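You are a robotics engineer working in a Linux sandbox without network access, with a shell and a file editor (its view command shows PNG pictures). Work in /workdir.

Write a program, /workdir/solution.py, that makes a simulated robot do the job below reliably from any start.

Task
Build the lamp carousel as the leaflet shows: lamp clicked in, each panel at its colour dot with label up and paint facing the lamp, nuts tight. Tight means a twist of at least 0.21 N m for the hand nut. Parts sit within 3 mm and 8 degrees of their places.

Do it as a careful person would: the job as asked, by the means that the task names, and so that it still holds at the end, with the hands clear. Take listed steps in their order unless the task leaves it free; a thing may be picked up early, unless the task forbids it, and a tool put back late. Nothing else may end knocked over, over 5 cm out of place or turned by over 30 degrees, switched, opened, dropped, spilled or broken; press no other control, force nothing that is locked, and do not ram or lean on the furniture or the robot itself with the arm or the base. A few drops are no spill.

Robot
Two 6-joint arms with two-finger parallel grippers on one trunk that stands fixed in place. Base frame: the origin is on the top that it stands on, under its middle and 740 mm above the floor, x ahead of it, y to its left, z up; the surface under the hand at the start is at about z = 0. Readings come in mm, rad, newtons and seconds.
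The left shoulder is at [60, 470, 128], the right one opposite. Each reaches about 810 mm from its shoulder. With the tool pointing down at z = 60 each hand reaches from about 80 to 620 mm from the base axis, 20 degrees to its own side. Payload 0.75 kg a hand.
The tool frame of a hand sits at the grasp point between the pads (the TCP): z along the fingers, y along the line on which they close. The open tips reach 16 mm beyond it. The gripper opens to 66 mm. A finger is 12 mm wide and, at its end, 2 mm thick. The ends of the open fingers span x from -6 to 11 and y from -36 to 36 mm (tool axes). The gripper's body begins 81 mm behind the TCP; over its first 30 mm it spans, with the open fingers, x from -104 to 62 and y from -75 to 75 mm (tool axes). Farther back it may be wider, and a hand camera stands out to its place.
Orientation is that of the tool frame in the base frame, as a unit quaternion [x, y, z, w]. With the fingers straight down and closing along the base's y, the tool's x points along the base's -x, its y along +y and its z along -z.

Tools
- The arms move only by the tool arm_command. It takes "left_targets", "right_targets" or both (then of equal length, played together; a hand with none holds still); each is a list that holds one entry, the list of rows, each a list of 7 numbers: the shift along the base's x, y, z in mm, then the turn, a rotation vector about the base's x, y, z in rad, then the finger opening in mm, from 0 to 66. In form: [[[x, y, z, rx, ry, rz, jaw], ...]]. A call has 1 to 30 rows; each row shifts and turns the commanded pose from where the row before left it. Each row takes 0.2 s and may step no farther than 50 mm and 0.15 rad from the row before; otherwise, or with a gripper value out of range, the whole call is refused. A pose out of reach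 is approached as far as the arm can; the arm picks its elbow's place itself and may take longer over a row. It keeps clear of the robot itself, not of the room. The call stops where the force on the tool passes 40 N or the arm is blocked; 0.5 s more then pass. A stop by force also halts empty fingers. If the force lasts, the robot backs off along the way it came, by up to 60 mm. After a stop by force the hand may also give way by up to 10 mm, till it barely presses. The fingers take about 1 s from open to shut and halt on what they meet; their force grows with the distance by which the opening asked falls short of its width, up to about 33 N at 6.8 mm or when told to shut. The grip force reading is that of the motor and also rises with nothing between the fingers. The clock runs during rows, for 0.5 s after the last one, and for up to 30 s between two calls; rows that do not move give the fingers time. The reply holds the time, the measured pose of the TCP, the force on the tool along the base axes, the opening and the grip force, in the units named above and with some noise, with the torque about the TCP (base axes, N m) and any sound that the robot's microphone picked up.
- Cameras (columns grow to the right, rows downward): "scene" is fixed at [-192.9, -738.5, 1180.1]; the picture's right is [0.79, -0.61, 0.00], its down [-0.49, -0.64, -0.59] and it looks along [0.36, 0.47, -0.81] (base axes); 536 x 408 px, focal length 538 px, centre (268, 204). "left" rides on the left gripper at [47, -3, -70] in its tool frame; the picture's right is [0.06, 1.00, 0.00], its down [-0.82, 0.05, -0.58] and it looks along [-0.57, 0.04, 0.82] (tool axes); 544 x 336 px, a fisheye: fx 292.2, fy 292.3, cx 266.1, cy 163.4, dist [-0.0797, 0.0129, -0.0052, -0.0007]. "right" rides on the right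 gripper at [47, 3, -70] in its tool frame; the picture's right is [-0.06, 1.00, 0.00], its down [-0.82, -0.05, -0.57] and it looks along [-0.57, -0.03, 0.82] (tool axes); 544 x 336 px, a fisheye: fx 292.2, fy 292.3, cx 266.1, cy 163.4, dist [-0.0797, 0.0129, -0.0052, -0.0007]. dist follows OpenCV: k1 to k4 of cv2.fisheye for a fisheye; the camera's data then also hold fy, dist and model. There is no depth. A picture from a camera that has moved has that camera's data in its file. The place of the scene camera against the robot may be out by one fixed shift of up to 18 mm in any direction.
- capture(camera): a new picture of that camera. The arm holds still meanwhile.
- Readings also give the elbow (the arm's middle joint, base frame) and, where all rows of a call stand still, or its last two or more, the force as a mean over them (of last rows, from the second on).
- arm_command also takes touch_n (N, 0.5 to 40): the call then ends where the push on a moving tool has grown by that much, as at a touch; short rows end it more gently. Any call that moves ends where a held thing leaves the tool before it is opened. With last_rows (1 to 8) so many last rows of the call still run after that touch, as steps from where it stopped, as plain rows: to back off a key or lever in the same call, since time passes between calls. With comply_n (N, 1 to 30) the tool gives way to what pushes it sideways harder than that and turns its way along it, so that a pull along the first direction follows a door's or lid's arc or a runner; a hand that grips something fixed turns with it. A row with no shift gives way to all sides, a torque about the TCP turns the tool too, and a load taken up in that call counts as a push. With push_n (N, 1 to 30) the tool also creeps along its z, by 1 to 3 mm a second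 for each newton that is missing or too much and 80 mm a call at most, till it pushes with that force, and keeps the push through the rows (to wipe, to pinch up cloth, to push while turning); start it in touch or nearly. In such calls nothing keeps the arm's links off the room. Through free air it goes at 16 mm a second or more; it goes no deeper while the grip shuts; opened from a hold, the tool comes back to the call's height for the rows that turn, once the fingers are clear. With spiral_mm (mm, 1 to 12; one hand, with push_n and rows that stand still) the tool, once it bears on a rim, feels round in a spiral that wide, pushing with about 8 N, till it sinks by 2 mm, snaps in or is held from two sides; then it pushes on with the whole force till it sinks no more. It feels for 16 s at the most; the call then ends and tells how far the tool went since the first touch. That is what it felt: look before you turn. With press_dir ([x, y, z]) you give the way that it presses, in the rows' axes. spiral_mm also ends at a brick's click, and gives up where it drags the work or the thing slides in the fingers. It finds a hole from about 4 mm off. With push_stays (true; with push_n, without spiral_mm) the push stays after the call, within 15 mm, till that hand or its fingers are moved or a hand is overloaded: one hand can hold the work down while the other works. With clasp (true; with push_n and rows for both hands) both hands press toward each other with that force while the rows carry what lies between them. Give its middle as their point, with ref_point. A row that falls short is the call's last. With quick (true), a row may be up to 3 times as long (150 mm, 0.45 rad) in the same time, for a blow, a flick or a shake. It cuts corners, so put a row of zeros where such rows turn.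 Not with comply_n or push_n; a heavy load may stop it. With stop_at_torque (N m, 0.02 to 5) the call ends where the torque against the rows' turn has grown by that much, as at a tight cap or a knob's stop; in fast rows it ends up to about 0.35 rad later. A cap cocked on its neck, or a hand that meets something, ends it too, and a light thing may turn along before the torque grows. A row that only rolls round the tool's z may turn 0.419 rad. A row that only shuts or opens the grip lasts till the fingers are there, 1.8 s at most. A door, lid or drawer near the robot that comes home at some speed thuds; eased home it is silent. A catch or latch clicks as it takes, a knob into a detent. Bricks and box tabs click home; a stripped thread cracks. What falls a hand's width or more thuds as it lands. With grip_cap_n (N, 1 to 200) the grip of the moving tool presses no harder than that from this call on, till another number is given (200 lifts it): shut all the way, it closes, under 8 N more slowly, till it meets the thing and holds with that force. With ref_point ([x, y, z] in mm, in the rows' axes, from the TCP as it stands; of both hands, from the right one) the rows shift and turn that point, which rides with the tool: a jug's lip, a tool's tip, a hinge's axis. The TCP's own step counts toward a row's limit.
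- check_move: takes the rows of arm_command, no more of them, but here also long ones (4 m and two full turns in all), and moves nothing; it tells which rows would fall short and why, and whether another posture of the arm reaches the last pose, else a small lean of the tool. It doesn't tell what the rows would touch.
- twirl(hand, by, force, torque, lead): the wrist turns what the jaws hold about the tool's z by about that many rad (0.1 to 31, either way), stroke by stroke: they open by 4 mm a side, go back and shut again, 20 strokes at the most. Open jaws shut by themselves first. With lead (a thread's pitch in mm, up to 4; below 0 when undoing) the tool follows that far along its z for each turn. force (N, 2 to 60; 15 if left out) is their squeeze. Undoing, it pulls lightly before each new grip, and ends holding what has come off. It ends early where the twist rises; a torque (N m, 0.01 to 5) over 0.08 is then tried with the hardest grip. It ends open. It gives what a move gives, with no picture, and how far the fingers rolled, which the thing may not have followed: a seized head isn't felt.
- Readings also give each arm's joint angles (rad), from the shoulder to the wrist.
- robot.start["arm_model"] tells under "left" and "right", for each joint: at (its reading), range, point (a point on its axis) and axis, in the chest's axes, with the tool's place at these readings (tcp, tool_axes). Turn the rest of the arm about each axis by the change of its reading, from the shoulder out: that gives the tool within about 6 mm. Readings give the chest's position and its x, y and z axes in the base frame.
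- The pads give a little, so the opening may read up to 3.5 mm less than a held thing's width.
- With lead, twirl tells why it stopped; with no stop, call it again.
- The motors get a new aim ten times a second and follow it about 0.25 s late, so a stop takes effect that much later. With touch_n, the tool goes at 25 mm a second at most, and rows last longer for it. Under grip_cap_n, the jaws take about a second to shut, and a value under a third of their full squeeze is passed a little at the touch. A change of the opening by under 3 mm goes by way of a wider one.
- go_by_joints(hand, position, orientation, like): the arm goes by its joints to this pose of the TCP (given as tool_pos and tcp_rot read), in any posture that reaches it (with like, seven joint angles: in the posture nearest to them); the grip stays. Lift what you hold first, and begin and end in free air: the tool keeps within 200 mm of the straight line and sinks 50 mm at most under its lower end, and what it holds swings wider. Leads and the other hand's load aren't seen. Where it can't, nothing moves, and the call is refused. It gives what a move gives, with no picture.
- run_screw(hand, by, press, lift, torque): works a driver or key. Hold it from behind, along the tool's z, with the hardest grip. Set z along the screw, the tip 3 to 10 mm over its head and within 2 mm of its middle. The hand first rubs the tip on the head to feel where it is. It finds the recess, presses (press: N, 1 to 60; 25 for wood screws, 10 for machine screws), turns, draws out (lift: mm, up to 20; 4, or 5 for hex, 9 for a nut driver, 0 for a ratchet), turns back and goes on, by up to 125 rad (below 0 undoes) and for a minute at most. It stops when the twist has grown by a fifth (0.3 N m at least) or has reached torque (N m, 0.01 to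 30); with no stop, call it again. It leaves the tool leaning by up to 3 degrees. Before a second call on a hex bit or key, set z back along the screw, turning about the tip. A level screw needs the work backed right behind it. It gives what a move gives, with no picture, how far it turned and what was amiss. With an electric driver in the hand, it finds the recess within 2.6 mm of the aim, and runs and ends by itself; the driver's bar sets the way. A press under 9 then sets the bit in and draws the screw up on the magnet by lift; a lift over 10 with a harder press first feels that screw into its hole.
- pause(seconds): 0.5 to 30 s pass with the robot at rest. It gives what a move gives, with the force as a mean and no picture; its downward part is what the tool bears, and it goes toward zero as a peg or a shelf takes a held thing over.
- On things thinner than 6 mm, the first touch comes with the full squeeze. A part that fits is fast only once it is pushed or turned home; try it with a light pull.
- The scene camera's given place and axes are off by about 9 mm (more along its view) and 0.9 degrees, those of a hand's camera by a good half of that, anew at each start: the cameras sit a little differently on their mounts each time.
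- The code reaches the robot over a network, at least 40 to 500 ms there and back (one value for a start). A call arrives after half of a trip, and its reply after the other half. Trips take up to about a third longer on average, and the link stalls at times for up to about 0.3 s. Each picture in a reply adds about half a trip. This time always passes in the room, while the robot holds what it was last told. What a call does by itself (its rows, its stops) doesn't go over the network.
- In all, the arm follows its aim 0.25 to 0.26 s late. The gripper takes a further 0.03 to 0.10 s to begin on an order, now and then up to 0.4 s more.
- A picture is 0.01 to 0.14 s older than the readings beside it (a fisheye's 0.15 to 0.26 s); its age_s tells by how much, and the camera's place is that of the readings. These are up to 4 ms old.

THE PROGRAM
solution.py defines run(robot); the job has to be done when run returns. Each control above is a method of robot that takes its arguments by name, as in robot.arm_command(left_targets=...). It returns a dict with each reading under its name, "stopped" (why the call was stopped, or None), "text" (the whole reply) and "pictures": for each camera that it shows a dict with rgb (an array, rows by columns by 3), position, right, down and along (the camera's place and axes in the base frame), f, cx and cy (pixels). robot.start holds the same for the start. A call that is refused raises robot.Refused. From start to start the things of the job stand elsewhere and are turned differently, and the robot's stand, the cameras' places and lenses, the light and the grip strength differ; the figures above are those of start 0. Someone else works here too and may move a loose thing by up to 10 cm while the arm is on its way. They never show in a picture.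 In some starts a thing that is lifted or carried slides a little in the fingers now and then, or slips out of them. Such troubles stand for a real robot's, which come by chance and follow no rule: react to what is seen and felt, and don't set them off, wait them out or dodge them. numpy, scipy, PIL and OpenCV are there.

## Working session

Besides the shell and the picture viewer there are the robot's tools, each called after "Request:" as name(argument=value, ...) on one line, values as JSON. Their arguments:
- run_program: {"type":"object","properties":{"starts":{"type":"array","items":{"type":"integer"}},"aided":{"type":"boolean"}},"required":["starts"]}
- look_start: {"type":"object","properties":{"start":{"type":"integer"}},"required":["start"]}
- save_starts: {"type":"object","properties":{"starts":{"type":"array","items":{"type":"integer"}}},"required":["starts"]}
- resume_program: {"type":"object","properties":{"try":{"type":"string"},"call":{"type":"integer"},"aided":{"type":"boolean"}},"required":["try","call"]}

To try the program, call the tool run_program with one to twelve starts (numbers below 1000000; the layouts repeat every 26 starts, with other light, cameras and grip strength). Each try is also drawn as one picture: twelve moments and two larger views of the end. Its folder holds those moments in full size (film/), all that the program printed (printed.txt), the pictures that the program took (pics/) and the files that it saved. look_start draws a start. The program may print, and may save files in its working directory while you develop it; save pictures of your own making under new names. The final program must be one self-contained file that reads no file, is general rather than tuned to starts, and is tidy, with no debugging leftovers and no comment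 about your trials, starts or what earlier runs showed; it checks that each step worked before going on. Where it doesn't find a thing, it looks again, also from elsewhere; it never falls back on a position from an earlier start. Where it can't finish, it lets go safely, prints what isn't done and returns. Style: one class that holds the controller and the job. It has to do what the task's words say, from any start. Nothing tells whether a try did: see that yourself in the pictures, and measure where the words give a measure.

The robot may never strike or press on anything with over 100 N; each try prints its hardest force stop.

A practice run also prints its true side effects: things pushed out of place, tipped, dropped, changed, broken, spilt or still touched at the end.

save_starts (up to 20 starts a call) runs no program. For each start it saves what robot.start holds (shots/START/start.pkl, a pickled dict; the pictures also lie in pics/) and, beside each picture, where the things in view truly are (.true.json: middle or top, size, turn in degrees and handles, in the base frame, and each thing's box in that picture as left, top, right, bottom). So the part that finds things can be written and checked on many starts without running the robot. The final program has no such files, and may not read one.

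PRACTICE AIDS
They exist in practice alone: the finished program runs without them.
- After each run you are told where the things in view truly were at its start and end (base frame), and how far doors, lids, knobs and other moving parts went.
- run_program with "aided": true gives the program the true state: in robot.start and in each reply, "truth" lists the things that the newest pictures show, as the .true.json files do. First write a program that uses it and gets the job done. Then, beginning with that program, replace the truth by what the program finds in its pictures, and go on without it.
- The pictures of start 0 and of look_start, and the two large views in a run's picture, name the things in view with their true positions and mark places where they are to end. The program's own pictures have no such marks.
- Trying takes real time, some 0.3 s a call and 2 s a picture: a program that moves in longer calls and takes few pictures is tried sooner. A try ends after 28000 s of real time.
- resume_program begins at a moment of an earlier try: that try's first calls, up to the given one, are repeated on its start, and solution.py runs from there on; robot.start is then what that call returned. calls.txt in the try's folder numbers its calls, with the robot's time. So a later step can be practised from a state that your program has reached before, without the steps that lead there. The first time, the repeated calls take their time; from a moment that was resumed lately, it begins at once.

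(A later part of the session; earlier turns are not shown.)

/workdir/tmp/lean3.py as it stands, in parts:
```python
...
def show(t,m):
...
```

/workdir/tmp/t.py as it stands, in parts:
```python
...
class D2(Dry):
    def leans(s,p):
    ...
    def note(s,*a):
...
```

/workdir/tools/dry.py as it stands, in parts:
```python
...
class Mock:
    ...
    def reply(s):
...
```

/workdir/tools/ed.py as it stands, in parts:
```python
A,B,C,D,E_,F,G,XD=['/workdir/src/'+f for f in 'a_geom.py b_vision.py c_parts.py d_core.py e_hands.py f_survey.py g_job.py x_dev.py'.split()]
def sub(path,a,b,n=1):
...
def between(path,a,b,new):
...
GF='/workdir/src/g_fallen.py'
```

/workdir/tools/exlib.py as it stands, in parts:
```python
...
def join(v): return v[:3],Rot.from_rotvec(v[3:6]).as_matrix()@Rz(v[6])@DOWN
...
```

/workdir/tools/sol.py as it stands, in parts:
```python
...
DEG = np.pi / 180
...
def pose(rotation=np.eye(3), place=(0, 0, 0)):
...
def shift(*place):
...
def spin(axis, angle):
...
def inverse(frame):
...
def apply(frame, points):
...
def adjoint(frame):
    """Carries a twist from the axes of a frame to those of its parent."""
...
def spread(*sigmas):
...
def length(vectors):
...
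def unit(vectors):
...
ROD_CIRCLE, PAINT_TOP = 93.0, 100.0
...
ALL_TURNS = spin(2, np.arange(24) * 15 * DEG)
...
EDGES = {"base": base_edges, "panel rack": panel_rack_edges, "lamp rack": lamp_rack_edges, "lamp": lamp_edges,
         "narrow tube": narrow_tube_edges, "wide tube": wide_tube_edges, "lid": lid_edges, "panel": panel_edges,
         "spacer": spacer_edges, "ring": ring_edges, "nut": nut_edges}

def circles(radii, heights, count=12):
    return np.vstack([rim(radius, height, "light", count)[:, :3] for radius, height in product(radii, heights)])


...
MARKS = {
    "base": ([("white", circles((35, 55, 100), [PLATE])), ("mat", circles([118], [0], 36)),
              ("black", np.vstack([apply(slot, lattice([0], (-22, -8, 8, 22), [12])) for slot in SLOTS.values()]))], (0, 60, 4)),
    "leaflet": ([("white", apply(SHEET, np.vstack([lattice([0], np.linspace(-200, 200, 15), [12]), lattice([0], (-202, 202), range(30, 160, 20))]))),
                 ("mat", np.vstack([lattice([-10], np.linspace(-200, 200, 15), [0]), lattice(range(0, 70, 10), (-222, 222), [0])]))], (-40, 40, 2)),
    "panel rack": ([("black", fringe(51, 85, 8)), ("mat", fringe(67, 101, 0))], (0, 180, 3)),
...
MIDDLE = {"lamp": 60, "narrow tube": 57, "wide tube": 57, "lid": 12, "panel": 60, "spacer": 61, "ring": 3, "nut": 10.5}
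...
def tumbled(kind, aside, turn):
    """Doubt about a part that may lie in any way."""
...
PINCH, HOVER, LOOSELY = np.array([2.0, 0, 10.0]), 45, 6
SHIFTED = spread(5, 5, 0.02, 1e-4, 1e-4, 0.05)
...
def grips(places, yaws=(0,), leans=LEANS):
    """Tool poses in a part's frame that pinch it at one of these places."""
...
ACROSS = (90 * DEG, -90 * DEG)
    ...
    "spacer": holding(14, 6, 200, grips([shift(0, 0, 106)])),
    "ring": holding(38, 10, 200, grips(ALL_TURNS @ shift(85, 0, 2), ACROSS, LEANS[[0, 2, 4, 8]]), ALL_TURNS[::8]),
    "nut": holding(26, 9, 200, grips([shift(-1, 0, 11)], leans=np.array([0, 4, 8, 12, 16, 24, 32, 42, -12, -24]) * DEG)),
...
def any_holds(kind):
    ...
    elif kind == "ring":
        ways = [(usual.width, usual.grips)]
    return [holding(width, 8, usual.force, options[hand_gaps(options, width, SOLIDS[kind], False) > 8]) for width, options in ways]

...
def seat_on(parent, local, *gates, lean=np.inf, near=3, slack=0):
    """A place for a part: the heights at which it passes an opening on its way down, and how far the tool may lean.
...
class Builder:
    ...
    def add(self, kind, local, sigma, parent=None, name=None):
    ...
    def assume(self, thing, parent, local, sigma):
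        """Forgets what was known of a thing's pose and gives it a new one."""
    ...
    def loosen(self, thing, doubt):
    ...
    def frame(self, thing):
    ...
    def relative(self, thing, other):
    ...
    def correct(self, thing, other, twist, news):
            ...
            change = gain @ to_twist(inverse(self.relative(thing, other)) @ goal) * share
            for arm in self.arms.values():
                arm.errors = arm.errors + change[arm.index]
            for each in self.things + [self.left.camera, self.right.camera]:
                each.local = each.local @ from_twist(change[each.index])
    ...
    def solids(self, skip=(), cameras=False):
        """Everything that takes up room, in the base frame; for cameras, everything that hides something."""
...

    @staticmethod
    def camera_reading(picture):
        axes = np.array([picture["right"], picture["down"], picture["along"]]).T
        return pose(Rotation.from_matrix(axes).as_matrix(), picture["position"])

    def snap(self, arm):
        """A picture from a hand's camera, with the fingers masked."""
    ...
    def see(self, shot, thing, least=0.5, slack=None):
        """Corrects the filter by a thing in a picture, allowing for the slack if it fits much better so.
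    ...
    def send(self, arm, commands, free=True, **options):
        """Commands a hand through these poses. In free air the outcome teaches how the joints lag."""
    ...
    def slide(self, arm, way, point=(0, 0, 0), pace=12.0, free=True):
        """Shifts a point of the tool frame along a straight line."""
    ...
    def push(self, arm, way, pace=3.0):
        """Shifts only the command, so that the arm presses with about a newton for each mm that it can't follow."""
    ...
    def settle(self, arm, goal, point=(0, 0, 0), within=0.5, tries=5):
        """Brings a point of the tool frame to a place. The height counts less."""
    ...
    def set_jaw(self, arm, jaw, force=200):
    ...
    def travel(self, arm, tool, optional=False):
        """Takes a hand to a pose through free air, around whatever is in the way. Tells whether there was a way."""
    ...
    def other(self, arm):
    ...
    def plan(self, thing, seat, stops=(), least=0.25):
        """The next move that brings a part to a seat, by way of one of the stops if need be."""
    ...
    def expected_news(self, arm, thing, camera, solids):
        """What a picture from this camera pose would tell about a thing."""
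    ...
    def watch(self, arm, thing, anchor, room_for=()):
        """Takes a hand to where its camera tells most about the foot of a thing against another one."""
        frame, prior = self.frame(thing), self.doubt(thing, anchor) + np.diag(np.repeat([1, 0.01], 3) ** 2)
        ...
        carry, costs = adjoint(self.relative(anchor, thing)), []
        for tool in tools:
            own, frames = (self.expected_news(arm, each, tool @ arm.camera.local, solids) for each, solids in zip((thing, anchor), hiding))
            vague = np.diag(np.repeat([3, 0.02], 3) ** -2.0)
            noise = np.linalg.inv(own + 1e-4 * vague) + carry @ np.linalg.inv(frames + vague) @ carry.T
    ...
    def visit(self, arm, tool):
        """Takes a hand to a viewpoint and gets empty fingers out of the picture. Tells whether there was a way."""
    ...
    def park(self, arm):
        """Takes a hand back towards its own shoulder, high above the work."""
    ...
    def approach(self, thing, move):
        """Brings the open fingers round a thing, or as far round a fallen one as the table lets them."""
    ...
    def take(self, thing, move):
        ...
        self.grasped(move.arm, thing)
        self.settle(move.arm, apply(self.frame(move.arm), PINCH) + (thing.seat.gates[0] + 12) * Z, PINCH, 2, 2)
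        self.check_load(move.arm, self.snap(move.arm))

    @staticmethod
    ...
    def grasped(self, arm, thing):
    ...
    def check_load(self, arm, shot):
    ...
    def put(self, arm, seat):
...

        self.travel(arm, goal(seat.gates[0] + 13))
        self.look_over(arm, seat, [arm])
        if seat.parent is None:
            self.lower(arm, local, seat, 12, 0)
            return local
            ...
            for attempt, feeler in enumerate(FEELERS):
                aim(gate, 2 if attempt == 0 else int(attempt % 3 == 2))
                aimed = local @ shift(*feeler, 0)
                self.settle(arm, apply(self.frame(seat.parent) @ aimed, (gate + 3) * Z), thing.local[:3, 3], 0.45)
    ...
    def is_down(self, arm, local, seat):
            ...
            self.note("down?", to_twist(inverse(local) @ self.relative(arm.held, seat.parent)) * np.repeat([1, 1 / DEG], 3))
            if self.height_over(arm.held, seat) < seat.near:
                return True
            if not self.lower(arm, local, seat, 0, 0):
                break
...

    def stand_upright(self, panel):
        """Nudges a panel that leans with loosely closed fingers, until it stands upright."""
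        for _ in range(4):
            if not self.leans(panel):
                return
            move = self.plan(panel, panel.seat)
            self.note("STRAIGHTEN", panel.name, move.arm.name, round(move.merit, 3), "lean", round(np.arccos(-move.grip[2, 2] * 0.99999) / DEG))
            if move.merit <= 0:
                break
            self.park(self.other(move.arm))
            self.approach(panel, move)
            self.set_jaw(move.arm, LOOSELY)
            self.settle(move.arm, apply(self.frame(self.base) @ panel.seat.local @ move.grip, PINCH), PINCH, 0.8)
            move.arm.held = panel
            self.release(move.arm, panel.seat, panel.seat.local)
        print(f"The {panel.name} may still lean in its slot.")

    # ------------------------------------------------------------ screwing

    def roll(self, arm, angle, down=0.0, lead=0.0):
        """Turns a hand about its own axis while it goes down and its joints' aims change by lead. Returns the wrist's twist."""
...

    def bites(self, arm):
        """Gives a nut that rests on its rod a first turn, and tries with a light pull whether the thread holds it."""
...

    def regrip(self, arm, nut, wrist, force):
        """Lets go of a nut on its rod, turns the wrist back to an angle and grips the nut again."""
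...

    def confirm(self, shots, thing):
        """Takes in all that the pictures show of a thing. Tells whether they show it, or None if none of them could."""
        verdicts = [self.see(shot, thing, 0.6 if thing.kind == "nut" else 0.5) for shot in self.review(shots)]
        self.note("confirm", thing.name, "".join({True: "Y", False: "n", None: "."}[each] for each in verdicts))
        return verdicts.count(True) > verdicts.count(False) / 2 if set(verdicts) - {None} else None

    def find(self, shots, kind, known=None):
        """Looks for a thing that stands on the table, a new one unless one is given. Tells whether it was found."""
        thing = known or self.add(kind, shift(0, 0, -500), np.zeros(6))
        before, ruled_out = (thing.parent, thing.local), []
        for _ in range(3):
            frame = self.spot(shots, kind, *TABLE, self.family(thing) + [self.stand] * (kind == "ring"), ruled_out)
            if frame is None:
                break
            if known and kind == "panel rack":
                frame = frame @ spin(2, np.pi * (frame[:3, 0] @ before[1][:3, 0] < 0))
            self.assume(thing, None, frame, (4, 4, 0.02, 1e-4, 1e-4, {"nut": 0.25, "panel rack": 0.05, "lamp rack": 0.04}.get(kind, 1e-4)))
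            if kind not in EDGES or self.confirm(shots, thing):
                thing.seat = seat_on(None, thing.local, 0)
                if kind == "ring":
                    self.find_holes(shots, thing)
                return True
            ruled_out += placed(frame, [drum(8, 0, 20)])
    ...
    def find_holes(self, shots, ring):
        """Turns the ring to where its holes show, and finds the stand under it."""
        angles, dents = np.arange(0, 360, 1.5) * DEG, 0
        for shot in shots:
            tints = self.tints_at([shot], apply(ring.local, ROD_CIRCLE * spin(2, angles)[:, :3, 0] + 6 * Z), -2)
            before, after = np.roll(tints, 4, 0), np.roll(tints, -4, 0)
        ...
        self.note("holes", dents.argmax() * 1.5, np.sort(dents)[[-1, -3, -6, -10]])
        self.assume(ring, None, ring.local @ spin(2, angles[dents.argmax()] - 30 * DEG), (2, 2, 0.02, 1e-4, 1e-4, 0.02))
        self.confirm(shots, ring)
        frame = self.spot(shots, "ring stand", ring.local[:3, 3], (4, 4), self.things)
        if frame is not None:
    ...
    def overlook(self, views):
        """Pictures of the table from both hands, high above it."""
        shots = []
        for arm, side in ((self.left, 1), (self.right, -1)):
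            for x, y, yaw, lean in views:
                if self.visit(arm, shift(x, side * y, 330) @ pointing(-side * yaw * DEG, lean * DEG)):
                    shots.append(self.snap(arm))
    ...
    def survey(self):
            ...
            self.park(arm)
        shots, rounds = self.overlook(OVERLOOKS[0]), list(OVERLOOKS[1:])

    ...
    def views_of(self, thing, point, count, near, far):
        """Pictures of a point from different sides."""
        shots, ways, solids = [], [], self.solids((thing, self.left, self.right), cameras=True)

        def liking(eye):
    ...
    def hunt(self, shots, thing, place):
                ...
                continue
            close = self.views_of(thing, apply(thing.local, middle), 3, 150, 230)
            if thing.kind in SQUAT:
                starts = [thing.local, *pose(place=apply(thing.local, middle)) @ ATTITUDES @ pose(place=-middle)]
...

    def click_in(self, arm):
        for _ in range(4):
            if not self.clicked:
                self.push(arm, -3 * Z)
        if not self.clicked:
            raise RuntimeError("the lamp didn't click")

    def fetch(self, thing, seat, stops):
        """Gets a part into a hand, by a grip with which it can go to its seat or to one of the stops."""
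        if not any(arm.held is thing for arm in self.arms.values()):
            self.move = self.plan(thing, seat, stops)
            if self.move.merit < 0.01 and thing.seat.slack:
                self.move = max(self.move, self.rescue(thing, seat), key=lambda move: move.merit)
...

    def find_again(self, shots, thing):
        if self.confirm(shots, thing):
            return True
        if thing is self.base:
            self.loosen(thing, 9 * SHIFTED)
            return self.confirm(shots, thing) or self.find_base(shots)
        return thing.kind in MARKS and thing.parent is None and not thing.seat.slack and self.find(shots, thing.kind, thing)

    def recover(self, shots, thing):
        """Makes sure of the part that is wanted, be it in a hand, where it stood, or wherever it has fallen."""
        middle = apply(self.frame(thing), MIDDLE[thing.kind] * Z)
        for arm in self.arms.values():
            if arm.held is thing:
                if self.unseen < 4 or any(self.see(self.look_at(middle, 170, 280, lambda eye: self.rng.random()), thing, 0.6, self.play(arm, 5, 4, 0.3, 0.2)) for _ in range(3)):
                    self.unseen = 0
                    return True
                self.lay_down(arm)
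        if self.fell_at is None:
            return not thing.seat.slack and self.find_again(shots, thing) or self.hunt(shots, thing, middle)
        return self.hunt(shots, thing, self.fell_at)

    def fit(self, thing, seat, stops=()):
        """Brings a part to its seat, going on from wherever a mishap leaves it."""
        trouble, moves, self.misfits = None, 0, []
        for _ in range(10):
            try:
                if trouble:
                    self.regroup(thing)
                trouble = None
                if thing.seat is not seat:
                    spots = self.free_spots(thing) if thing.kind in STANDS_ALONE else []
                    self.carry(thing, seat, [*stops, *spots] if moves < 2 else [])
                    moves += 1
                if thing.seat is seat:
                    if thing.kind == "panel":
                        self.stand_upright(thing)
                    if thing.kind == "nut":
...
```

```bash
cd /workdir; awk '{n=substr($1,2)+0} n>=342 && n<=412' runs/027_start141/dev.txt | grep -v -E "no view|slide" | cut -c1-170; grep -E "MISHAP|===" runs/027_start141/dev.txt | cut -c1-150
```

```text
[342 648s cpu62]   l sees base n167 sh0.79 sur3.9 [-0.3  0.7 -0.8] [ 0.3  0.1 -0. ] sg [1.  0.9 0.9] [0.2 0.2 0.2]
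[342 648s cpu62]   l sees blue panel n116 sh0.71 sur8.7 [-0.  -0.7  0.2] [ 0.  -0.1 -1.3] sg [0.5 0.7 0.5] [0.2 0.2 0.5]
[342 648s cpu62]   l sees blue panel n116 sh0.22 sur3.2 [ 0.5 -0.5 -0. ] [0.1 0.2 0. ] sg [0.5 0.7 0.5] [0.2 0.2 0.5]
[342 648s cpu62]   l sees blue panel n116 sh0.27 sur8.4 [-1.1  0.8 -0.2] [-0.1 -0.2 -0.4] sg [0.5 0.7 0.5] [0.2 0.2 0.5]
[342 648s cpu62] STANCE blue panel [ 15.9 -25.9 -24.6] way [0.28 0.66 0.7 ]
[342 648s cpu62] TRUE blue panel [] est [258.5 102.2  16. ]
[342 648s cpu62] === yellow panel left merit 0.976 lean 0 final [  0. -10. 108.]
[343 653s cpu62] travel r [ 250. -370.  290.] q [ 0.49 -0.49  1.82  0.03  1.77  0.01] miss [-2.5 -0.4 -0.2] [ 0.1 -0.2 -0.1] 
[344 656s cpu62] travel l [161. 330. 171.] q [-0.9  -0.62  2.3  -0.04  1.49  0.75] miss [ 0.1  0.4 -0.3] [-0.2  0.1 -0.4] 
[345 656s cpu62]   l sees panel rack n51 sh0.08 sur0.1 [-0.1  0.2  0.1] [0. 0. 0.] sg [0.9 0.9 0.8] [0.2 0.2 0.2]
[345 656s cpu62]   l sees panel rack n51 sh0.68 sur18.1 [-9. -0. -0.] [-0.   0.  11.1] sg [0.9 0.9 0.8] [0.2 0.2 0.2]
[345 656s cpu62]   l sees yellow panel n28 sh0.66 sur8.5 [-0.1 -1.3  0.3] [ 0.6 -0.4  2.1] sg [1.1 1.2 0.8] [0.6 1.7 0.9]
[346 658s cpu62] travel l [160. 327. 171.] q [-0.93 -0.6   2.3  -0.03  1.49  0.69] miss [-0.9  0.5 -0.2] [-0.   0.1  0. ] 
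[347 658s cpu62]   l sees panel rack n51 sh0.04 sur0.6 [ 0.4 -0.4 -0.2] [-0.1 -0.1  0. ] sg [0.9 0.8 0.7] [0.2 0.2 0.2]
[347 658s cpu62]   l sees panel rack n51 sh0.66 sur17.4 [-8.2 -0.  -0. ] [-0.   0.  11.1] sg [0.9 0.8 0.7] [0.2 0.2 0.2]
[347 658s cpu62]   l sees yellow panel n28 sh0.40 sur2.8 [-0.2 -0.  -0. ] [-0.  -0.1  0.3] sg [1.1 0.9 0.7] [0.5 0.5 0.2]
[347 658s cpu62]   l sees yellow panel n28 sh0.65 sur4.3 [-0.4 -9.5  0.1] [0.  0.  3.8] sg [6.  5.4 0.7] [0.5 0.5 2.9]
[348 659s cpu62] travel l [160. 317. 171.] q [-0.96 -0.58  2.28 -0.03  1.48  0.6 ] miss [-0.9 -0.4 -0.3] [-0.1 -0.1  0.2] 
[349 659s cpu62]   l sees panel rack n49 sh0.05 sur0.2 [-0.3  0.2  0.1] [0.  0.  0.1] sg [1.  1.  0.7] [0.2 0.2 0.3]
[349 659s cpu62]   l sees panel rack n49 sh0.83 sur16.6 [-8.1 13.7  0.1] [0.  0.1 7.4] sg [1.  1.  0.7] [0.2 0.2 0.3]
[349 659s cpu62]   l sees yellow panel n56 sh0.58 sur7.9 [-2.2 -0.4  0.1] [-0.1  1.3  0.1] sg [1.1 1.  0.7] [0.5 0.5 0.3]
[354 665s cpu62] jaw l 0.0 -> 2.2 25.7
[356 667s cpu62]   l sees yellow panel n38 sh0.61 sur3.0 [-0.2 -0.4 -0.1] [-0.2 -0.1 -0.2] sg [0.4 1.8 1. ] [0.8 0.2 0.2]
[356 667s cpu62]   l sees yellow panel n38 sh0.63 sur2.2 [-0.3 -2.1 -1.5] [-1.  -0.  -0.1] sg [0.4 1.8 1. ] [0.8 0.2 0.2]
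[358 676s cpu63] travel l [298.  22. 163.] q [-1.06  0.54  1.01 -0.04  1.63  0.49] miss [ 0.8 -1.   0.3] [-0.1  0.1  0. ] 
[359 676s cpu63]   l sees base n65 sh0.75 sur1.2 [-0.3  0.3 -0.3] [-0.1 -0.1 -0.1] sg [0.9 0.9 0.8] [0.2 0.2 0.2]
[359 676s cpu63]   l sees yellow panel n37 sh0.67 sur1.5 [-0.1  0.5 -0.3] [ 0.1 -0.   0.2] sg [0.2 1.8 1. ] [0.8 0.1 0.2]
[359 676s cpu63]   l sees yellow panel n37 sh0.70 sur4.9 [-0.2 -3.8 -1.2] [-1.8  0.   0.3] sg [0.2 1.8 1. ] [0.8 0.1 0.2]
[361 684s cpu63] travel r [156. -55. 149.] q [ 1.66  0.13  1.83 -0.74  1.11  1.69] miss [ 0.4  1.1 -0.1] [ 0.1 -0.   0.3] 
[362 684s cpu63]   r sees base n143 sh0.65 sur1.4 [ 0.4 -0.5  0.2] [-0.   0.1 -0.1] sg [1.  0.9 0.8] [0.2 0.2 0.2]
[362 684s cpu63]   r sees base n143 sh0.65 sur0.8 [ 0.4 -0.6  0.2] [ 0.   0.1 -0. ] sg [1.  0.9 0.8] [0.2 0.2 0.2]
[362 684s cpu63]   r sees yellow panel n70 sh0.29 sur9.8 [-0.   1.   3.1] [-0.1 -0.1 -0. ] sg [0.4 1.7 1. ] [0.9 0.2 0.2]
[362 684s cpu63]   r sees yellow panel n70 sh0.27 sur3.4 [-0.1  7.5  5.1] [ 2.8 -0.   0. ] sg [0.4 1.7 1. ] [0.9 0.2 0.2]
[362 684s cpu63]   r sees yellow panel n70 sh0.31 sur11.1 [0.  1.  3.2] [-0.  -0.1 -0. ] sg [0.4 1.7 1. ] [0.9 0.2 0.2]
[362 684s cpu63]   r sees yellow panel n70 sh0.20 sur1.9 [ -0.  -33.2  -2.1] [-15.9   0.   -0.1] sg [0.4 1.7 1. ] [0.9 0.2 0.2]
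[362 684s cpu64]   r sees yellow panel n70 sh0.31 sur11.0 [0.  1.1 3.2] [ 0.  -0.1 -0. ] sg [0.4 1.7 1. ] [0.9 0.2 0.2]
[362 684s cpu64]   r sees yellow panel n70 sh0.27 sur2.3 [0.4 8.8 4.9] [ 2.6 -0.2 -0.1] sg [0.4 1.7 1. ] [0.9 0.2 0.2]
[362 684s cpu64] UNSEEN 1 yellow panel
[363 686s cpu64] travel r [149. -33. 158.] q [ 1.63  0.09  1.85 -0.7   0.96  1.45] miss [-1.1 -0.8 -0.7] [ 0.2 -0.   0.4] 
[364 686s cpu64]   r sees base n145 sh0.70 sur0.8 [0.5 0.1 0.2] [ 0. -0. -0.] sg [0.7 0.7 0.6] [0.2 0.2 0.2]
[364 686s cpu64]   r sees base n145 sh0.70 sur0.2 [0.6 0.2 0.2] [-0.  0. -0.] sg [0.7 0.7 0.6] [0.2 0.2 0.2]
[364 686s cpu64]   r sees yellow panel n65 sh0.17 sur1.5 [-0.1 -0.1 -0.7] [-0.2  0.   0. ] sg [0.4 1.7 1. ] [0.9 0.2 0.2]
[364 686s cpu64]   r sees yellow panel n65 sh0.24 sur5.2 [-0.  -5.7  1.7] [-5.2  0.  -0. ] sg [0.4 1.7 1. ] [0.9 0.2 0.2]
[364 686s cpu64]   r sees yellow panel n65 sh0.16 sur1.0 [-0.1 -0.1 -0.6] [-0.2  0.   0. ] sg [0.4 1.7 1. ] [0.9 0.2 0.2]
[364 686s cpu64]   r sees yellow panel n65 sh0.22 sur3.0 [ -0.  -25.8   3.1] [-12.2   0.   -0.1] sg [0.4 1.7 1. ] [0.9 0.2 0.2]
[364 686s cpu64]   r sees yellow panel n65 sh0.15 sur0.4 [-0.  -0.3 -0.5] [-0.2  0.   0. ] sg [0.4 1.7 1. ] [0.9 0.2 0.2]
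[364 686s cpu64]   r sees yellow panel n65 sh0.22 sur5.0 [  1.1 -22.2   1.4] [-9.6 -0.6  0.1] sg [0.4 1.7 1. ] [0.9 0.2 0.2]
[364 686s cpu64] UNSEEN 2 yellow panel
[366 687s cpu64]   l sees base n67 sh0.75 sur0.7 [-0.2 -0.1 -0.1] [-0.  -0.1 -0. ] sg [0.4 0.4 0.5] [0.2 0.1 0.1]
[366 687s cpu64]   l sees yellow panel n36 sh0.70 sur0.4 [-0.   0.2 -0.1] [0.1 0.  0.1] sg [0.2 1.7 0.9] [0.9 0.1 0.1]
[366 687s cpu64]   l sees yellow panel n36 sh0.70 sur0.2 [-0.   1.5  0.1] [0.7 0.  0.1] sg [0.2 1.7 0.9] [0.9 0.1 0.1]
[367 687s cpu64]   r sees base n141 sh0.70 sur0.4 [0.1 0.1 0.1] [0. 0. 0.] sg [0.3 0.3 0.3] [0.1 0.1 0.1]
[367 687s cpu64]   r sees base n141 sh0.70 sur0.2 [0.1 0.1 0.1] [0. 0. 0.] sg [0.3 0.3 0.3] [0.1 0.1 0.1]
[367 687s cpu64]   r sees yellow panel n63 sh0.34 sur2.5 [-0.1 -0.4 -1.4] [ 0.   0.1 -0. ] sg [0.3 1.7 1. ] [0.9 0.2 0.2]
[367 687s cpu64]   r sees yellow panel n63 sh0.25 sur2.0 [-0.   3.6  4.3] [ 1.2 -0.   0. ] sg [0.3 1.7 1. ] [0.9 0.2 0.2]
[367 687s cpu64]   r sees yellow panel n63 sh0.33 sur2.5 [-0.1 -0.4 -1.4] [ 0.   0.1 -0. ] sg [0.3 1.7 1. ] [0.9 0.2 0.2]
[367 687s cpu64]   r sees yellow panel n63 sh0.24 sur1.5 [ -0.  -23.4   0.9] [-11.3  -0.   -0.1] sg [0.3 1.7 1. ] [0.9 0.2 0.2]
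[367 687s cpu64]   r sees yellow panel n63 sh0.34 sur3.0 [ 0.1 -1.1 -1.6] [ 0.1  0.  -0. ] sg [0.3 1.7 1. ] [0.9 0.2 0.2]
[367 687s cpu64]   r sees yellow panel n63 sh0.26 sur4.3 [  0.7 -22.4   0.5] [-10.7  -0.4  -0.2] sg [0.3 1.7 1. ] [0.9 0.2 0.2]
[367 687s cpu64] UNSEEN 1 yellow panel
[369 690s cpu64] lower 13.0 [ 0.36 -0.88 14.94 -0.29 -0.35  0.15] [1.5, -2.6, 0.3]
[370 691s cpu64] lower 8.0 [ 0.55 -0.99 13.91 -0.7  -0.6   0.11] [1.8, -3.8, 7.1]
[371 692s cpu64] lower 8.0 [ 0.97 -1.44 13.69 -1.03 -0.77  0.09] [0.8, -2.7, 8.6]
[373 694s cpu64]   l sees base n66 sh0.72 sur0.5 [-0.   0.1 -0. ] [-0.  -0.1 -0. ] sg [0.6 0.6 0.6] [0.2 0.2 0.1]
[373 694s cpu64]   l sees yellow panel n37 sh0.71 sur2.2 [-0.1 -0.4  0.5] [0.1 0.  0.1] sg [0.2 2.2 1.1] [1.  0.1 0.1]
[374 694s cpu64]   r sees base n144 sh0.71 sur0.5 [ 0.1 -0.1 -0.1] [-0.  0.  0.] sg [0.3 0.3 0.3] [0.1 0.1 0.1]
[374 694s cpu64]   r sees yellow panel n64 sh0.34 sur3.9 [ 0.1 -0.7 -2.1] [ 0.5  0.1 -0. ] sg [0.3 2.1 1.1] [1.  0.2 0.2]
[374 694s cpu64]   r sees yellow panel n64 sh0.26 sur2.2 [-0.   4.8  4.2] [ 1.2 -0.   0. ] sg [0.3 2.1 1.1] [1.  0.2 0.2]
[374 694s cpu64]   r sees yellow panel n64 sh0.34 sur3.6 [ 0.  -0.7 -2. ] [ 0.4  0.1 -0. ] sg [0.3 2.1 1.1] [1.  0.2 0.2]
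[374 694s cpu64]   r sees yellow panel n64 sh0.19 sur1.4 [ -0.1 -23.5   1.2] [-11.8   0.   -0.1] sg [0.3 2.1 1.1] [1.  0.2 0.2]
[374 694s cpu64]   r sees yellow panel n64 sh0.35 sur3.8 [ 0.1 -0.9 -2.1] [ 0.4  0.1 -0. ] sg [0.3 2.1 1.1] [1.  0.2 0.2]
[374 694s cpu64]   r sees yellow panel n64 sh0.23 sur4.1 [  0.1 -21.9  -0.4] [-9.  -0.  -0.4] sg [0.3 2.1 1.1] [1.  0.2 0.2]
[374 694s cpu64] UNSEEN 1 yellow panel
[377 698s cpu65] lower 13.0 [ 0.11 -0.99 14.73 -0.39 -0.37  0.15] [3.2, -4.5, 4.7]
[378 699s cpu65] lower 8.0 [ 0.71 -1.94 14.31 -0.71 -0.54  0.21] [0.5, -2.5, 6.7]
[379 700s cpu65] lower 8.0 [ 1.31 -2.45 13.91 -1.12 -0.79  0.11] [0.6, -2.6, 8.6]
[381 703s cpu65] travel r [167. -32. 113.] q [ 1.66  0.28  1.8  -0.85  1.09  1.86] miss [-0.  -0.2  0.4] [-0.1  0.2 -0.3] 
[382 703s cpu65]   r sees base n137 sh0.70 sur2.3 [ 0.2 -0.3  0.4] [-0.1  0.2 -0.1] sg [0.7 0.7 0.7] [0.2 0.2 0.2]
[382 703s cpu65]   r sees base n137 sh0.69 sur1.9 [ 0.3 -0.4  0.4] [-0.   0.2 -0.1] sg [0.7 0.7 0.7] [0.2 0.2 0.2]
[382 703s cpu65]   r sees yellow panel n55 sh0.24 sur6.7 [0.2 1.8 3.5] [ 0.6 -0.1 -0. ] sg [0.7 2.5 1.4] [1.2 0.2 0.2]
[382 703s cpu65]   r sees yellow panel n55 sh0.23 sur1.1 [ 0.2 -1.3  3.1] [-0.4 -0.1  0. ] sg [0.7 2.5 1.4] [1.2 0.2 0.2]
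[382 703s cpu65]   r sees yellow panel n55 sh0.25 sur7.2 [0.2 2.  3.7] [ 0.7 -0.1 -0. ] sg [0.7 2.5 1.4] [1.2 0.2 0.2]
[382 703s cpu65]   r sees yellow panel n55 sh0.23 sur1.7 [ -0.  -25.1  -0.7] [-11.2   0.   -0.1] sg [0.7 2.5 1.4] [1.2 0.2 0.2]
[382 703s cpu65]   r sees yellow panel n55 sh0.25 sur7.0 [0.2 1.4 3.6] [ 0.5 -0.1 -0. ] sg [0.7 2.5 1.4] [1.2 0.2 0.2]
[382 703s cpu65]   r sees yellow panel n55 sh0.21 sur3.9 [  0.8 -21.5  -1.7] [-9.5 -0.4  0.3] sg [0.7 2.5 1.4] [1.2 0.2 0.2]
[382 703s cpu65] UNSEEN 2 yellow panel
[384 705s cpu65]   l sees base n66 sh0.84 sur0.6 [-0.2  0.1 -0.1] [ 0.  -0.1  0. ] sg [0.7 0.7 0.6] [0.2 0.2 0.2]
[384 705s cpu65]   l sees yellow panel n38 sh0.67 sur0.7 [0.1 1.1 0.4] [ 0.5 -0.   0. ] sg [0.2 2.5 1.3] [1.2 0.1 0.1]
[384 705s cpu65]   l sees yellow panel n38 sh0.65 sur0.3 [-0.1  0.7 -0.6] [0.3 0.  0.1] sg [0.2 2.5 1.3] [1.2 0.1 0.1]
[385 705s cpu65]   r sees base n137 sh0.69 sur0.5 [ 0.1 -0.   0. ] [-0.   0.1  0. ] sg [0.3 0.3 0.3] [0.1 0.1 0.1]
[385 705s cpu65]   r sees base n137 sh0.69 sur0.4 [ 0.1 -0.   0. ] [-0.   0.1  0.1] sg [0.3 0.3 0.3] [0.1 0.1 0.1]
[385 705s cpu65]   r sees yellow panel n53 sh0.27 sur4.0 [ 0.1 -2.3 -2.4] [-0.6  0.1 -0. ] sg [0.3 2.3 1.3] [1.2 0.2 0.2]
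[385 705s cpu65]   r sees yellow panel n53 sh0.28 sur2.4 [ 0.  -7.7  2.2] [-2.6  0.  -0. ] sg [0.3 2.3 1.3] [1.2 0.2 0.2]
[385 705s cpu65]   r sees yellow panel n53 sh0.28 sur4.0 [ 0.1 -2.3 -2.4] [-0.5  0.1 -0. ] sg [0.3 2.3 1.3] [1.2 0.2 0.2]
[385 705s cpu65]   r sees yellow panel n53 sh0.23 sur1.6 [ -0.  -22.9  -1.4] [-10.   0.  -0.] sg [0.3 2.3 1.3] [1.2 0.2 0.2]
[385 705s cpu65]   r sees yellow panel n53 sh0.28 sur4.0 [ 0.1 -2.4 -2.4] [-0.6  0.  -0. ] sg [0.3 2.3 1.3] [1.2 0.2 0.2]
[385 705s cpu65]   r sees yellow panel n53 sh0.22 sur4.4 [ -0.2 -22.9  -1.9] [-9.2  0.1  0.1] sg [0.3 2.3 1.3] [1.2 0.2 0.2]
[385 705s cpu65] UNSEEN 1 yellow panel
[391 712s cpu65] lower 13.0 [ 0.28 -0.21 15.14  0.42 -0.23  0.21] [2.7, -4.1, 3.4]
[392 713s cpu65] lower 8.0 [ 0.45 -1.14 14.69 -0.15 -0.48  0.18] [1.7, -2.3, 6.0]
[393 714s cpu65] lower 8.0 [ 0.77 -1.48 14.17 -0.48 -0.65  0.16] [0.7, -2.8, 8.4]
[396 717s cpu65]   l sees base n68 sh0.83 sur1.2 [0.1 0.3 0.3] [-0.1 -0.1 -0.1] sg [0.7 0.7 0.6] [0.2 0.2 0.2]
[396 717s cpu65]   l sees yellow panel n39 sh0.68 sur3.0 [-0.2 -1.1 -0.4] [-0.4  0.1  0.1] sg [0.2 2.6 1.4] [1.3 0.1 0.1]
[396 717s cpu65]   l sees yellow panel n39 sh0.77 sur4.4 [-0.3 -3.6 -2.8] [-1.8  0.1  0.2] sg [0.2 2.6 1.4] [1.3 0.1 0.1]
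[397 717s cpu65]   r sees base n128 sh0.70 sur0.6 [-0.   0.1  0. ] [0. 0. 0.] sg [0.2 0.2 0.2] [0.1 0.1 0.1]
[397 717s cpu65]   r sees base n128 sh0.71 sur0.1 [-0.1  0.3 -0. ] [-0.  0.  0.] sg [0.2 0.2 0.2] [0.1 0.1 0.1]
[397 717s cpu65]   r sees yellow panel n52 sh0.26 sur0.9 [ 0.  -0.2 -1. ] [0.1 0.  0. ] sg [0.3 2.5 1.3] [1.3 0.2 0.1]
[397 717s cpu66]   r sees yellow panel n52 sh0.26 sur10.9 [ -0.  -21.4  -0.1] [-8.2  0.  -0.1] sg [0.3 2.5 1.3] [1.3 0.2 0.1]
[397 717s cpu66]   r sees yellow panel n52 sh0.27 sur0.8 [ 0.  -0.2 -1. ] [0.1 0.  0. ] sg [0.3 2.5 1.3] [1.3 0.2 0.1]
[397 717s cpu66]   r sees yellow panel n52 sh0.26 sur1.5 [ -0.1 -22.5   0.3] [-10.1   0.1  -0.1] sg [0.3 2.5 1.3] [1.3 0.2 0.1]
[397 717s cpu66]   r sees yellow panel n52 sh0.26 sur0.9 [ 0.  -0.3 -1. ] [-0.  0.  0.] sg [0.3 2.5 1.3] [1.3 0.2 0.1]
[397 717s cpu66]   r sees yellow panel n52 sh0.25 sur3.8 [ -0.  -21.8   0.4] [-9.7  0.   0. ] sg [0.3 2.5 1.3] [1.3 0.2 0.1]
[397 717s cpu66] UNSEEN 1 yellow panel
[400 721s cpu66] lower 13.0 [-0.23  0.36 14.44  0.16 -0.08  0.27] [2.7, -3.8, 2.3]
[401 722s cpu66] lower 8.0 [ 0.57 -1.   14.04 -0.42 -0.49  0.32] [2.3, -3.6, 4.5]
[402 723s cpu66] lower 8.0 [ 0.79 -1.44 13.95 -0.75 -0.66  0.3 ] [1.0, -1.8, 8.7]
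[405 725s cpu66]   l sees base n69 sh0.79 sur1.0 [-0.1 -0.1 -0.1] [-0.  -0.1 -0. ] sg [0.7 0.7 0.6] [0.2 0.2 0.1]
[405 725s cpu66]   l sees yellow panel n15 sh0.46 sur0.2 [0.  0.8 0.1] [ 0.4  0.  -0. ] sg [0.2 2.8 1.5] [1.4 0.1 0.1]
[405 725s cpu66]   l sees yellow panel n15 sh0.37 sur0.6 [-0.  -2.8 -0.8] [-1.3  0.   0.1] sg [0.2 2.8 1.5] [1.4 0.1 0.1]
[406 725s cpu66]   r sees base n136 sh0.74 sur0.4 [-0.   0.1  0. ] [-0.  0.  0.] sg [0.2 0.2 0.2] [0.1 0.1 0.1]
[406 725s cpu66]   r sees yellow panel n53 sh0.27 sur3.0 [ 0.  -2.1 -2.1] [-0.6  0.  -0. ] sg [0.3 2.7 1.4] [1.4 0.2 0.1]
[406 725s cpu66]   r sees yellow panel n53 sh0.29 sur2.6 [-0.  -7.4  3.2] [-3.3 -0.  -0. ] sg [0.3 2.7 1.4] [1.4 0.2 0.1]
[406 725s cpu66]   r sees yellow panel n53 sh0.27 sur2.9 [ 0.  -2.1 -2.1] [-0.7  0.  -0. ] sg [0.3 2.7 1.4] [1.4 0.2 0.1]
[406 725s cpu66]   r sees yellow panel n53 sh0.20 sur1.1 [ -0.2 -23.3   0.2] [-11.8   0.1  -0.1] sg [0.3 2.7 1.4] [1.4 0.2 0.1]
[406 725s cpu66]   r sees yellow panel n53 sh0.27 sur2.9 [ 0.  -2.  -2.1] [-0.6  0.  -0. ] sg [0.3 2.7 1.4] [1.4 0.2 0.1]
[406 725s cpu66]   r sees yellow panel n53 sh0.19 sur5.0 [ -0.3 -25.2   0.2] [-11.2   0.1  -0. ] sg [0.3 2.7 1.4] [1.4 0.2 0.1]
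[406 725s cpu66] UNSEEN 1 yellow panel
[409 729s cpu66] lower 13.0 [ 0.32  0.04 14.44  0.38 -0.18  0.33] [2.7, -4.0, 1.6]
[410 730s cpu66] lower 8.0 [ 0.6  -1.   14.01 -0.2  -0.44  0.3 ] [1.6, -2.7, 6.3]
[411 732s cpu66] lower 8.0 [ 0.89 -1.52 13.71 -0.61 -0.69  0.27] [0.8, -1.9, 9.3]
[24 57s cpu7] === lamp right merit 0.98 lean 8 final [  0.   0. 101.]
[33 69s cpu7] MISHAP the lamp has slipped out
[69 167s cpu19] === lamp right merit 0.953 lean 8 final [  0.   0. 101.]
[98 201s cpu20] === narrow tube right merit 0.924 lean 16 final [  0.   0. 100.]
[144 269s cpu23] === wide tube right merit 0.924 lean 16 final [ -0.   0. 100.]
[194 348s cpu26] === lid right merit 0.35 lean 8 final [-0.  0. 12.]
[229 403s cpu29] === blue panel left merit 0.985 lean 0 final [  0. -10. 108.]
[240 419s cpu30] MISHAP the blue panel has slipped out
[303 594s cpu60] === blue panel left merit 0.705 lean 24 final [  0.   0. 108.]
[342 648s cpu62] === yellow panel left merit 0.976 lean 0 final [  0. -10. 108.]
[516 833s cpu71] MISHAP the yellow panel doesn't go in
[666 1055s cpu83] === red panel left merit 0.574 lean 16 final [  0.   0. 108.]
[715 1131s cpu88] === orange panel left merit 0.901 lean 0 final [  0. -10. 108.]
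[751 1182s cpu90] === green panel left merit 0.735 lean 0 final [  0.  10. 108.]
[790 1241s cpu92] === purple panel left merit 0.823 lean 0 final [  0. -10. 108.]
[829 1296s cpu94] === spacer right merit 0.251 lean 40 final [ -0.   0. 106.]
[867 1354s cpu96] === spacer right merit 0.434 lean 24 final [  0.   0. 106.]
[902 1406s cpu98] === spacer right merit 0.522 lean 0 final [  0.   0. 106.]
[952 1490s cpu102] MISHAP the left arm stopped: stopped in row 3 (left hand): the force on the tool passed its limit at 42 N (the readings are from af
[1051 1652s cpu111] === ring left merit 0.861 lean 0 final [22.  82.1  2. ]
[1081 1696s cpu115] === nut right merit 0.162 lean 0 relay [ 0.26 -0.97 11.  ]
[1099 1724s cpu116] === nut left merit 0.314 lean 4 final [ 0.71  0.71 11.  ]
[1200 1935s cpu120] === nut right merit 0.162 lean 0 relay [-0.71 -0.71 11.  ]
[1203 1944s cpu120] MISHAP the nut isn't where it was
[1223 1986s cpu122] === nut right merit 0.161 lean 0 relay [-0.71 -0.71 11.  ]
[1240 2013s cpu123] === nut left merit 0.318 lean 4 final [ 0.71 -0.71 11.  ]
[1344 2229s cpu126] === nut right merit 0.48 lean 0 final [-0.87 -0.5  11.  ]
```

```bash
cd /workdir; cp -r src bak/src_11; cat tools/ed.py; cat > tmp/e.py <<'E'
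from ed import *
# --- survey
between(F,'    def confirm(self','    def find(self','''    def confirm(self, shots, thing):
        """Takes in what the pictures show of a thing. Returns how many bear it out: 0 if too many don't, None if none could."""
        verdicts = [self.see(shot, thing, 0.6 if thing.kind == "nut" else 0.5) for shot in self.review(shots)]
        self.note("confirm", thing.name, "".join({True: "Y", False: "n", None: "."}[each] for each in verdicts))
        ayes, noes = verdicts.count(True), verdicts.count(False)
        return ayes * (ayes > noes / 2) if ayes + noes else None

    def make_sure(self, shots, thing):
        """Tells whether a thing is where it is believed to be. Where few pictures show it, free hands take new ones."""
        count = self.confirm(shots, thing)
        if count in (None, 1, 2) and not (self.left.held or self.right.held):
            shots += self.views_of(thing, apply(self.frame(thing), MIDDLE.get(thing.kind, 10) * Z), 2, 300, 400)
            count = self.confirm(shots[-2:], thing)
        return bool(count)

''')
sub(F,'''            if kind not in EDGES or self.confirm(shots, thing):
                thing.seat = seat_on(None, thing.local, 0)
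                if kind == "ring":
                    self.find_holes(shots, thing)
                return True''','''            if kind not in EDGES or self.make_sure(shots, thing):
                if kind == "ring":
                    self.find_holes(shots, thing)
                    self.find_stand(shots, thing)
                thing.seat = seat_on(None, thing.local, 0)
                return True''')
sub(F,'"""Turns the ring to where its holes show, and finds the stand under it."""','"""Turns the ring to where its holes show."""')
sub(F,'apply(ring.local, ROD_CIRCLE','apply(self.frame(ring), ROD_CIRCLE')
sub(F,'''        self.assume(ring, None, ring.local @ spin(2, angles[dents.argmax()] - 30 * DEG), (2, 2, 0.02, 1e-4, 1e-4, 0.02))
        self.confirm(shots, ring)
''','''        self.turn_over(ring, spin(2, angles[dents.argmax()] - 30 * DEG))
        self.loosen(ring, spread(1, 1, 0, 0, 0, 0.02))
        self.confirm(shots, ring)

    def find_stand(self, shots, ring):
''')
sub(F,'''        """Pictures of the table from both hands, high above it."""
        shots = []
        for arm, side in ((self.left, 1), (self.right, -1)):
            for x, y, yaw, lean in views:
                if self.visit(''','''        """Pictures of the table from the free hands, high above it."""
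        shots = []
        for arm in self.arms.values():
            self.park(arm)
        for arm, side in ((self.left, 1), (self.right, -1)):
            for x, y, yaw, lean in views:
                if arm.held is None and self.visit(''')
sub(F,'''        for arm in self.arms.values():
            self.park(arm)
        shots, rounds =''','''        shots, rounds =''')
# --- fallen
sub(GF,'''        shots, ways, solids = [], [], self.solids((thing, self.left, self.right), cameras=True)
''','''        shots, ways, solids = [], [], self.solids([thing] + [arm for arm in self.arms.values() if arm.held is None], cameras=True)
''')
sub(GF,'''        self.confirm(shots, thing)
        skin, up =''','''        self.confirm(shots, thing)
        if thing.kind == "ring":
            self.find_holes(shots, thing)
        skin, up =''')
sub(GF,'''            close = self.views_of(thing, apply(thing.local, middle), 3, 150, 230)
''','''            close = self.views_of(thing, apply(thing.local, middle), 3, *np.add((150, 230), 70 * (thing.kind == "ring")))
''')
# --- job
between(G,'    def click_in(self','    def fetch(self','''    def click_in(self, arm):
        """Presses the lamp home. A click between two moves isn't heard, so without one the lamp is tried with a light pull."""
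        for _ in range(3):
            for _ in range(4):
                if not self.clicked:
                    self.push(arm, -3 * Z)
            if self.clicked or self.holds_fast(arm):
                return
            self.slide(arm, -6 * Z, PINCH, free=False)
        raise RuntimeError("the lamp didn't click")

''')
between(G,'    def find_again(self','    def fit(self','''    def find_again(self, shots, thing):
        """Tells whether a thing on the table is where it was, or else has been found elsewhere."""
        count = self.confirm(shots, thing)
        if thing is not self.base:
            return count != 0 or not thing.seat.slack and self.find(shots, thing.kind, thing)
        if not count:
            self.loosen(thing, 9 * SHIFTED)
        return count or self.confirm(shots, thing) or self.find_base(shots)

    def find_load(self, arm):
        """Has the other hand find a held part anew, from several sides. Tells whether it sits well in the fingers."""
        thing, lost = arm.held, self.unseen > 3
        self.centre(arm)
        shots = self.views_of(thing, apply(self.frame(thing), MIDDLE[thing.kind] * Z), 3, 170, 280)
        found = [self.see(shot, thing, 0.6, self.play(arm, 8, 4, 0.3, 0.2)) for shot in self.review(shots)]
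        if any(found) and thing.kind == "ring":
            self.find_holes(shots, thing)
        return any(found) or not lost

    def recover(self, shots, thing):
        """Makes sure of the part that is wanted, be it in a hand, where it stood, or wherever it has fallen."""
        for arm in self.arms.values():
            if arm.held is thing:
                if self.find_load(arm):
                    return True
                self.lay_down(arm)
        if self.fell_at is not None:
            return self.hunt(shots, thing, self.fell_at)
        middle = apply(self.frame(thing), MIDDLE[thing.kind] * Z)
        if not thing.seat.slack:
            shots += self.views_of(thing, middle, 3, 250, 350)
            if self.confirm(shots[-3:], thing) or thing.kind in MARKS and thing.parent is None and self.find(shots, thing.kind, thing):
                return True
        return self.hunt(shots, thing, middle)

''')
# --- hands
sub(E_,'''        """Takes a hand to where its camera tells most about the foot of a thing against another one."""''','''        """Takes a hand to a new place, where its camera tells most about the foot of a thing against another one."""''')
sub(E_,'''        for tool in tools:
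            own, frames = (self.expected_news(arm, each, tool @ arm.camera.local, solids) for each, solids in zip((thing, anchor), hiding))
''','''        for camera in tools @ arm.camera.local:
            own, frames = (self.expected_news(arm, each, camera, solids) for each, solids in zip((thing, anchor), hiding))
            own *= clarity(thing.kind, apply(inverse(frame), camera[:3, 3])) * min(1, length((camera - self.frame(arm.camera))[:3, 3]) / 90) ** 3
''')
sub(E_,'''apply(self.frame(move.arm), PINCH) + (thing.seat.gates[0] + 12) * Z, PINCH, 2, 2)
        self.check_load(move.arm, self.snap(move.arm))
''','''apply(self.frame(move.arm), PINCH) + (thing.seat.gates[0] + self.headroom(thing)) * Z, PINCH, 2, 2)
        self.check_load(move.arm, self.snap(move.arm))

    @staticmethod
    def headroom(thing):
        """How high a held part is carried over things. One that is held far from its middle may droop."""
        return 12 + 0.35 * length(apply(inverse(thing.local), PINCH)[:2])
''')
sub(E_,'''    @staticmethod
    def play(arm, along, across, pitch, roll):
        """Doubt about a held part: shifts along and across the pads, and turns within them and against them."""
        about, loose = adjoint(inverse(arm.held.local) @ pose(place=PINCH)), 0.15 if arm.hold.width < 5 else 1
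        return about @ spread(along, loose * across, along, loose * roll, pitch, loose * roll) @ about.T
''','''    def centre(self, arm):
        """Forgets what pictures have told of a held part, in case one of them was misread."""
        self.assume(arm.held, arm, arm.held.local, np.zeros(6))
        self.loosen(arm.held, tumbled(arm.held.kind, 2, 0.02))
        self.grasped(arm, arm.held)

    @staticmethod
    def play(arm, along, across, pitch, roll):
        """Doubt about a held part: shifts along and across the pads, and turns within them and against them."""
        if arm.hold.width < 5:
            across, roll = 0.15 * min(across, 1.5), 0.15 * min(roll, 0.03)
        about = adjoint(inverse(arm.held.local) @ pose(place=PINCH))
        return about @ spread(along, across, along, roll, pitch, roll) @ about.T
''')
sub(E_,'''        self.travel(arm, goal(seat.gates[0] + 13))
        self.look_over(arm, seat, [arm])
        if seat.parent is None:
            self.lower(arm, local, seat, 12, 0)''','''        self.travel(arm, goal(seat.gates[0] + self.headroom(thing) + 1))
        self.look_over(arm, seat, [arm])
        if seat.parent is None:
            self.lower(arm, local, seat, 12, 0)''')
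sub(E_,'''                aim(gate, 2 if attempt == 0 else int(attempt % 3 == 2))
''','''                if attempt % 6 == 5:
                    self.centre(arm)
                aim(gate, 2 * (attempt == 0 or attempt % 3 == 2))
''')
sub(E_,'''            if self.height_over(arm.held, seat) < seat.near:
                return True
            if not''','''            if length(self.relative(arm.held, seat.parent)[:2, 2]) > 7 * DEG:
                break
            if self.height_over(arm.held, seat) < seat.near:
                return True
            if not''')
between(E_,'    def stand_upright(self','    # ------------------------------------------------------------ screwing','''    def stand_upright(self, panel):
        """Nudges a panel that leans with loosely closed fingers, each time a little farther against its lean, until it stands."""
        goal = panel.seat.local
        for _ in range(7):
            if not self.leans(panel):
                return
            goal = goal @ shift(-10 * panel.seat.local[:3, 0] @ panel.local[:3, 2], 0, 0)
            move = self.plan(panel, panel.seat)
            self.note("STRAIGHTEN", panel.name, move.arm.name, round(move.merit, 3), "lean", round(np.arccos(-move.grip[2, 2] * 0.99999) / DEG))
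            if move.merit <= 0:
                break
            self.park(self.other(move.arm))
            self.approach(panel, move)
            self.set_jaw(move.arm, LOOSELY)
            self.settle(move.arm, apply(self.frame(self.base) @ goal @ move.grip, PINCH), PINCH, 0.8)
            move.arm.held = panel
            self.release(move.arm, panel.seat, panel.seat.local)
        print(f"The {panel.name} may still lean in its slot.")

''')
between(E_,'    def bites(self','    def regrip(self','''    def holds_fast(self, arm):
        """Tries with a light pull whether a part that the hand presses down has become fast. If so, the hand eases off."""
        pressing, height = arm.command, self.frame(arm)[2, 3]
        self.slide(arm, 5 * Z, PINCH, free=False)
        self.note("PULL", round(self.frame(arm)[2, 3] - height, 1), self.reply[arm.name + "_contact_force"])
        if self.frame(arm)[2, 3] > height + 0.7:
            return False
        self.send(arm, [pressing @ shift(0, 0, -2.5)], free=False)
        return True

    def bites(self, arm):
        """Gives a nut that rests on its rod a first turn. Tells whether the thread holds it."""
        arm.held.turned = min(2.6, self.wrist_range(arm, 2.75)[1] - arm.joints[5])
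        self.roll(arm, arm.held.turned, 2.5)
        if self.holds_fast(arm):
            return True
        self.roll(arm, -arm.held.turned)
        return False

''')
# --- parts
sub(C,'''def circles(radii''','''def clarity(kind, eye):
    """How well a thing's edges can be told from this side. A panel shows best by its paint, and worst edge-on."""
    return np.interp(unit(eye)[0], (-0.25, -0.15, 0.15, 0.3), (1, 0.1, 0.1, 0.4)) if kind == "panel" else 1


def circles(radii''')
sub(C,'grips(ALL_TURNS @ shift(85, 0, 2), ACROSS','grips(ALL_TURNS @ shift(85, 0, -2), ACROSS')
sub(C,'ways = [(usual.width, usual.grips)]','ways = [(usual.width, usual.grips @ shift(0, 0, -4))]')
E
PYTHONPATH=tools:$PYTHONPATH python3 tmp/e.py; python3 tools/build.py lib; cat tmp/t.py | head -60; grep -h PULL runs/028*/dev.txt | awk '{print $5}' | sort -n | tr '\n' ' '
```

```text
A,B,C,D,E_,F,G,XD=['/workdir/src/'+f for f in 'a_geom.py b_vision.py c_parts.py d_core.py e_hands.py f_survey.py g_job.py x_dev.py'.split()]
def sub(path,a,b,n=1):
    s=open(path).read(); assert s.count(a)==n,(path,a,s.count(a)); open(path,'w').write(s.replace(a,b))
def between(path,a,b,new):
    s=open(path).read(); assert s.count(a)==1,(path,a,s.count(a)); i=s.index(a); j=s.index(b,i) if b else len(s); open(path,'w').write(s[:i]+new+s[j:])
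GF='/workdir/src/g_fallen.py'
import sys; sys.path.insert(0,'/workdir/tools')
from dry import *
Dev.quiet=True
class D2(Dry):
    def leans(s,p):
        s.k=getattr(s,'k',0)+1
        slot=s.frame(s.base)@p.seat.local; solids=s.solids((p,s.left,s.right),cameras=True); edges = apply(slot, lattice([0], (-25, 25), (60, 90, 118)))
        def liking(eye):
            way = unit(apply(inverse(slot), eye) - 80 * Z)
            return 0.15 * (way[0] > 0) - 2 * abs(abs(way[0]) - 0.3) - abs(way[2] - 0.55) - hidden(eye, edges, solids).mean()
        if s.k%2:
            arm=s.look_at(apply(slot,55*Z),170,280,liking).arm; eye=s.frame(arm.camera)[:3,3]; w=unit(apply(inverse(slot), eye) - 80 * Z)
            s.story.append(f'<{arm.name[0]} {w[0]:.2f} {w[2]:.2f} h{hidden(eye, edges, solids).mean():.1f}>')
        s.assume(p,s.base,p.seat.local@STANCES[s.k%2*s.rng.choice([1,2])],(.4,.6,.3,.003,.003,.008)); return s.k%2
    def note(s,*a):
        if a[0]=='STRAIGHTEN': s.story.append(f'S{a[2][0]}{a[5]}({a[3]:.2f})'); s.k+=(a[3]<=0)
        Dry.note(s,*a)
for k in map(int,sys.argv[1:]):
    t0=time.process_time(); b,m=setup(k); b.__class__=D2
    for arm in b.arms.values(): b.park(arm)
    b.work(); print(k,f'cpu{time.process_time()-t0:.0f} calls {b.robot.n} t{m.t:.0f}',' '.join(b.story),'BAD',len(m.bad),m.bad[:2],flush=True)
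    nut=b.move and [t for t in b.named('nut')]
    pickle.dump(b.state(),open('/workdir/tmp/dead.pkl','wb'))
-0.0 0.0 0.0 0.0 0.0 0.0 0.1 0.1 0.1 0.1 0.1 0.1 0.1 0.1 0.1 0.1 0.1 0.1 0.1 0.1 0.1 0.1 0.1 0.1 0.1 0.2 0.2 0.7 
```

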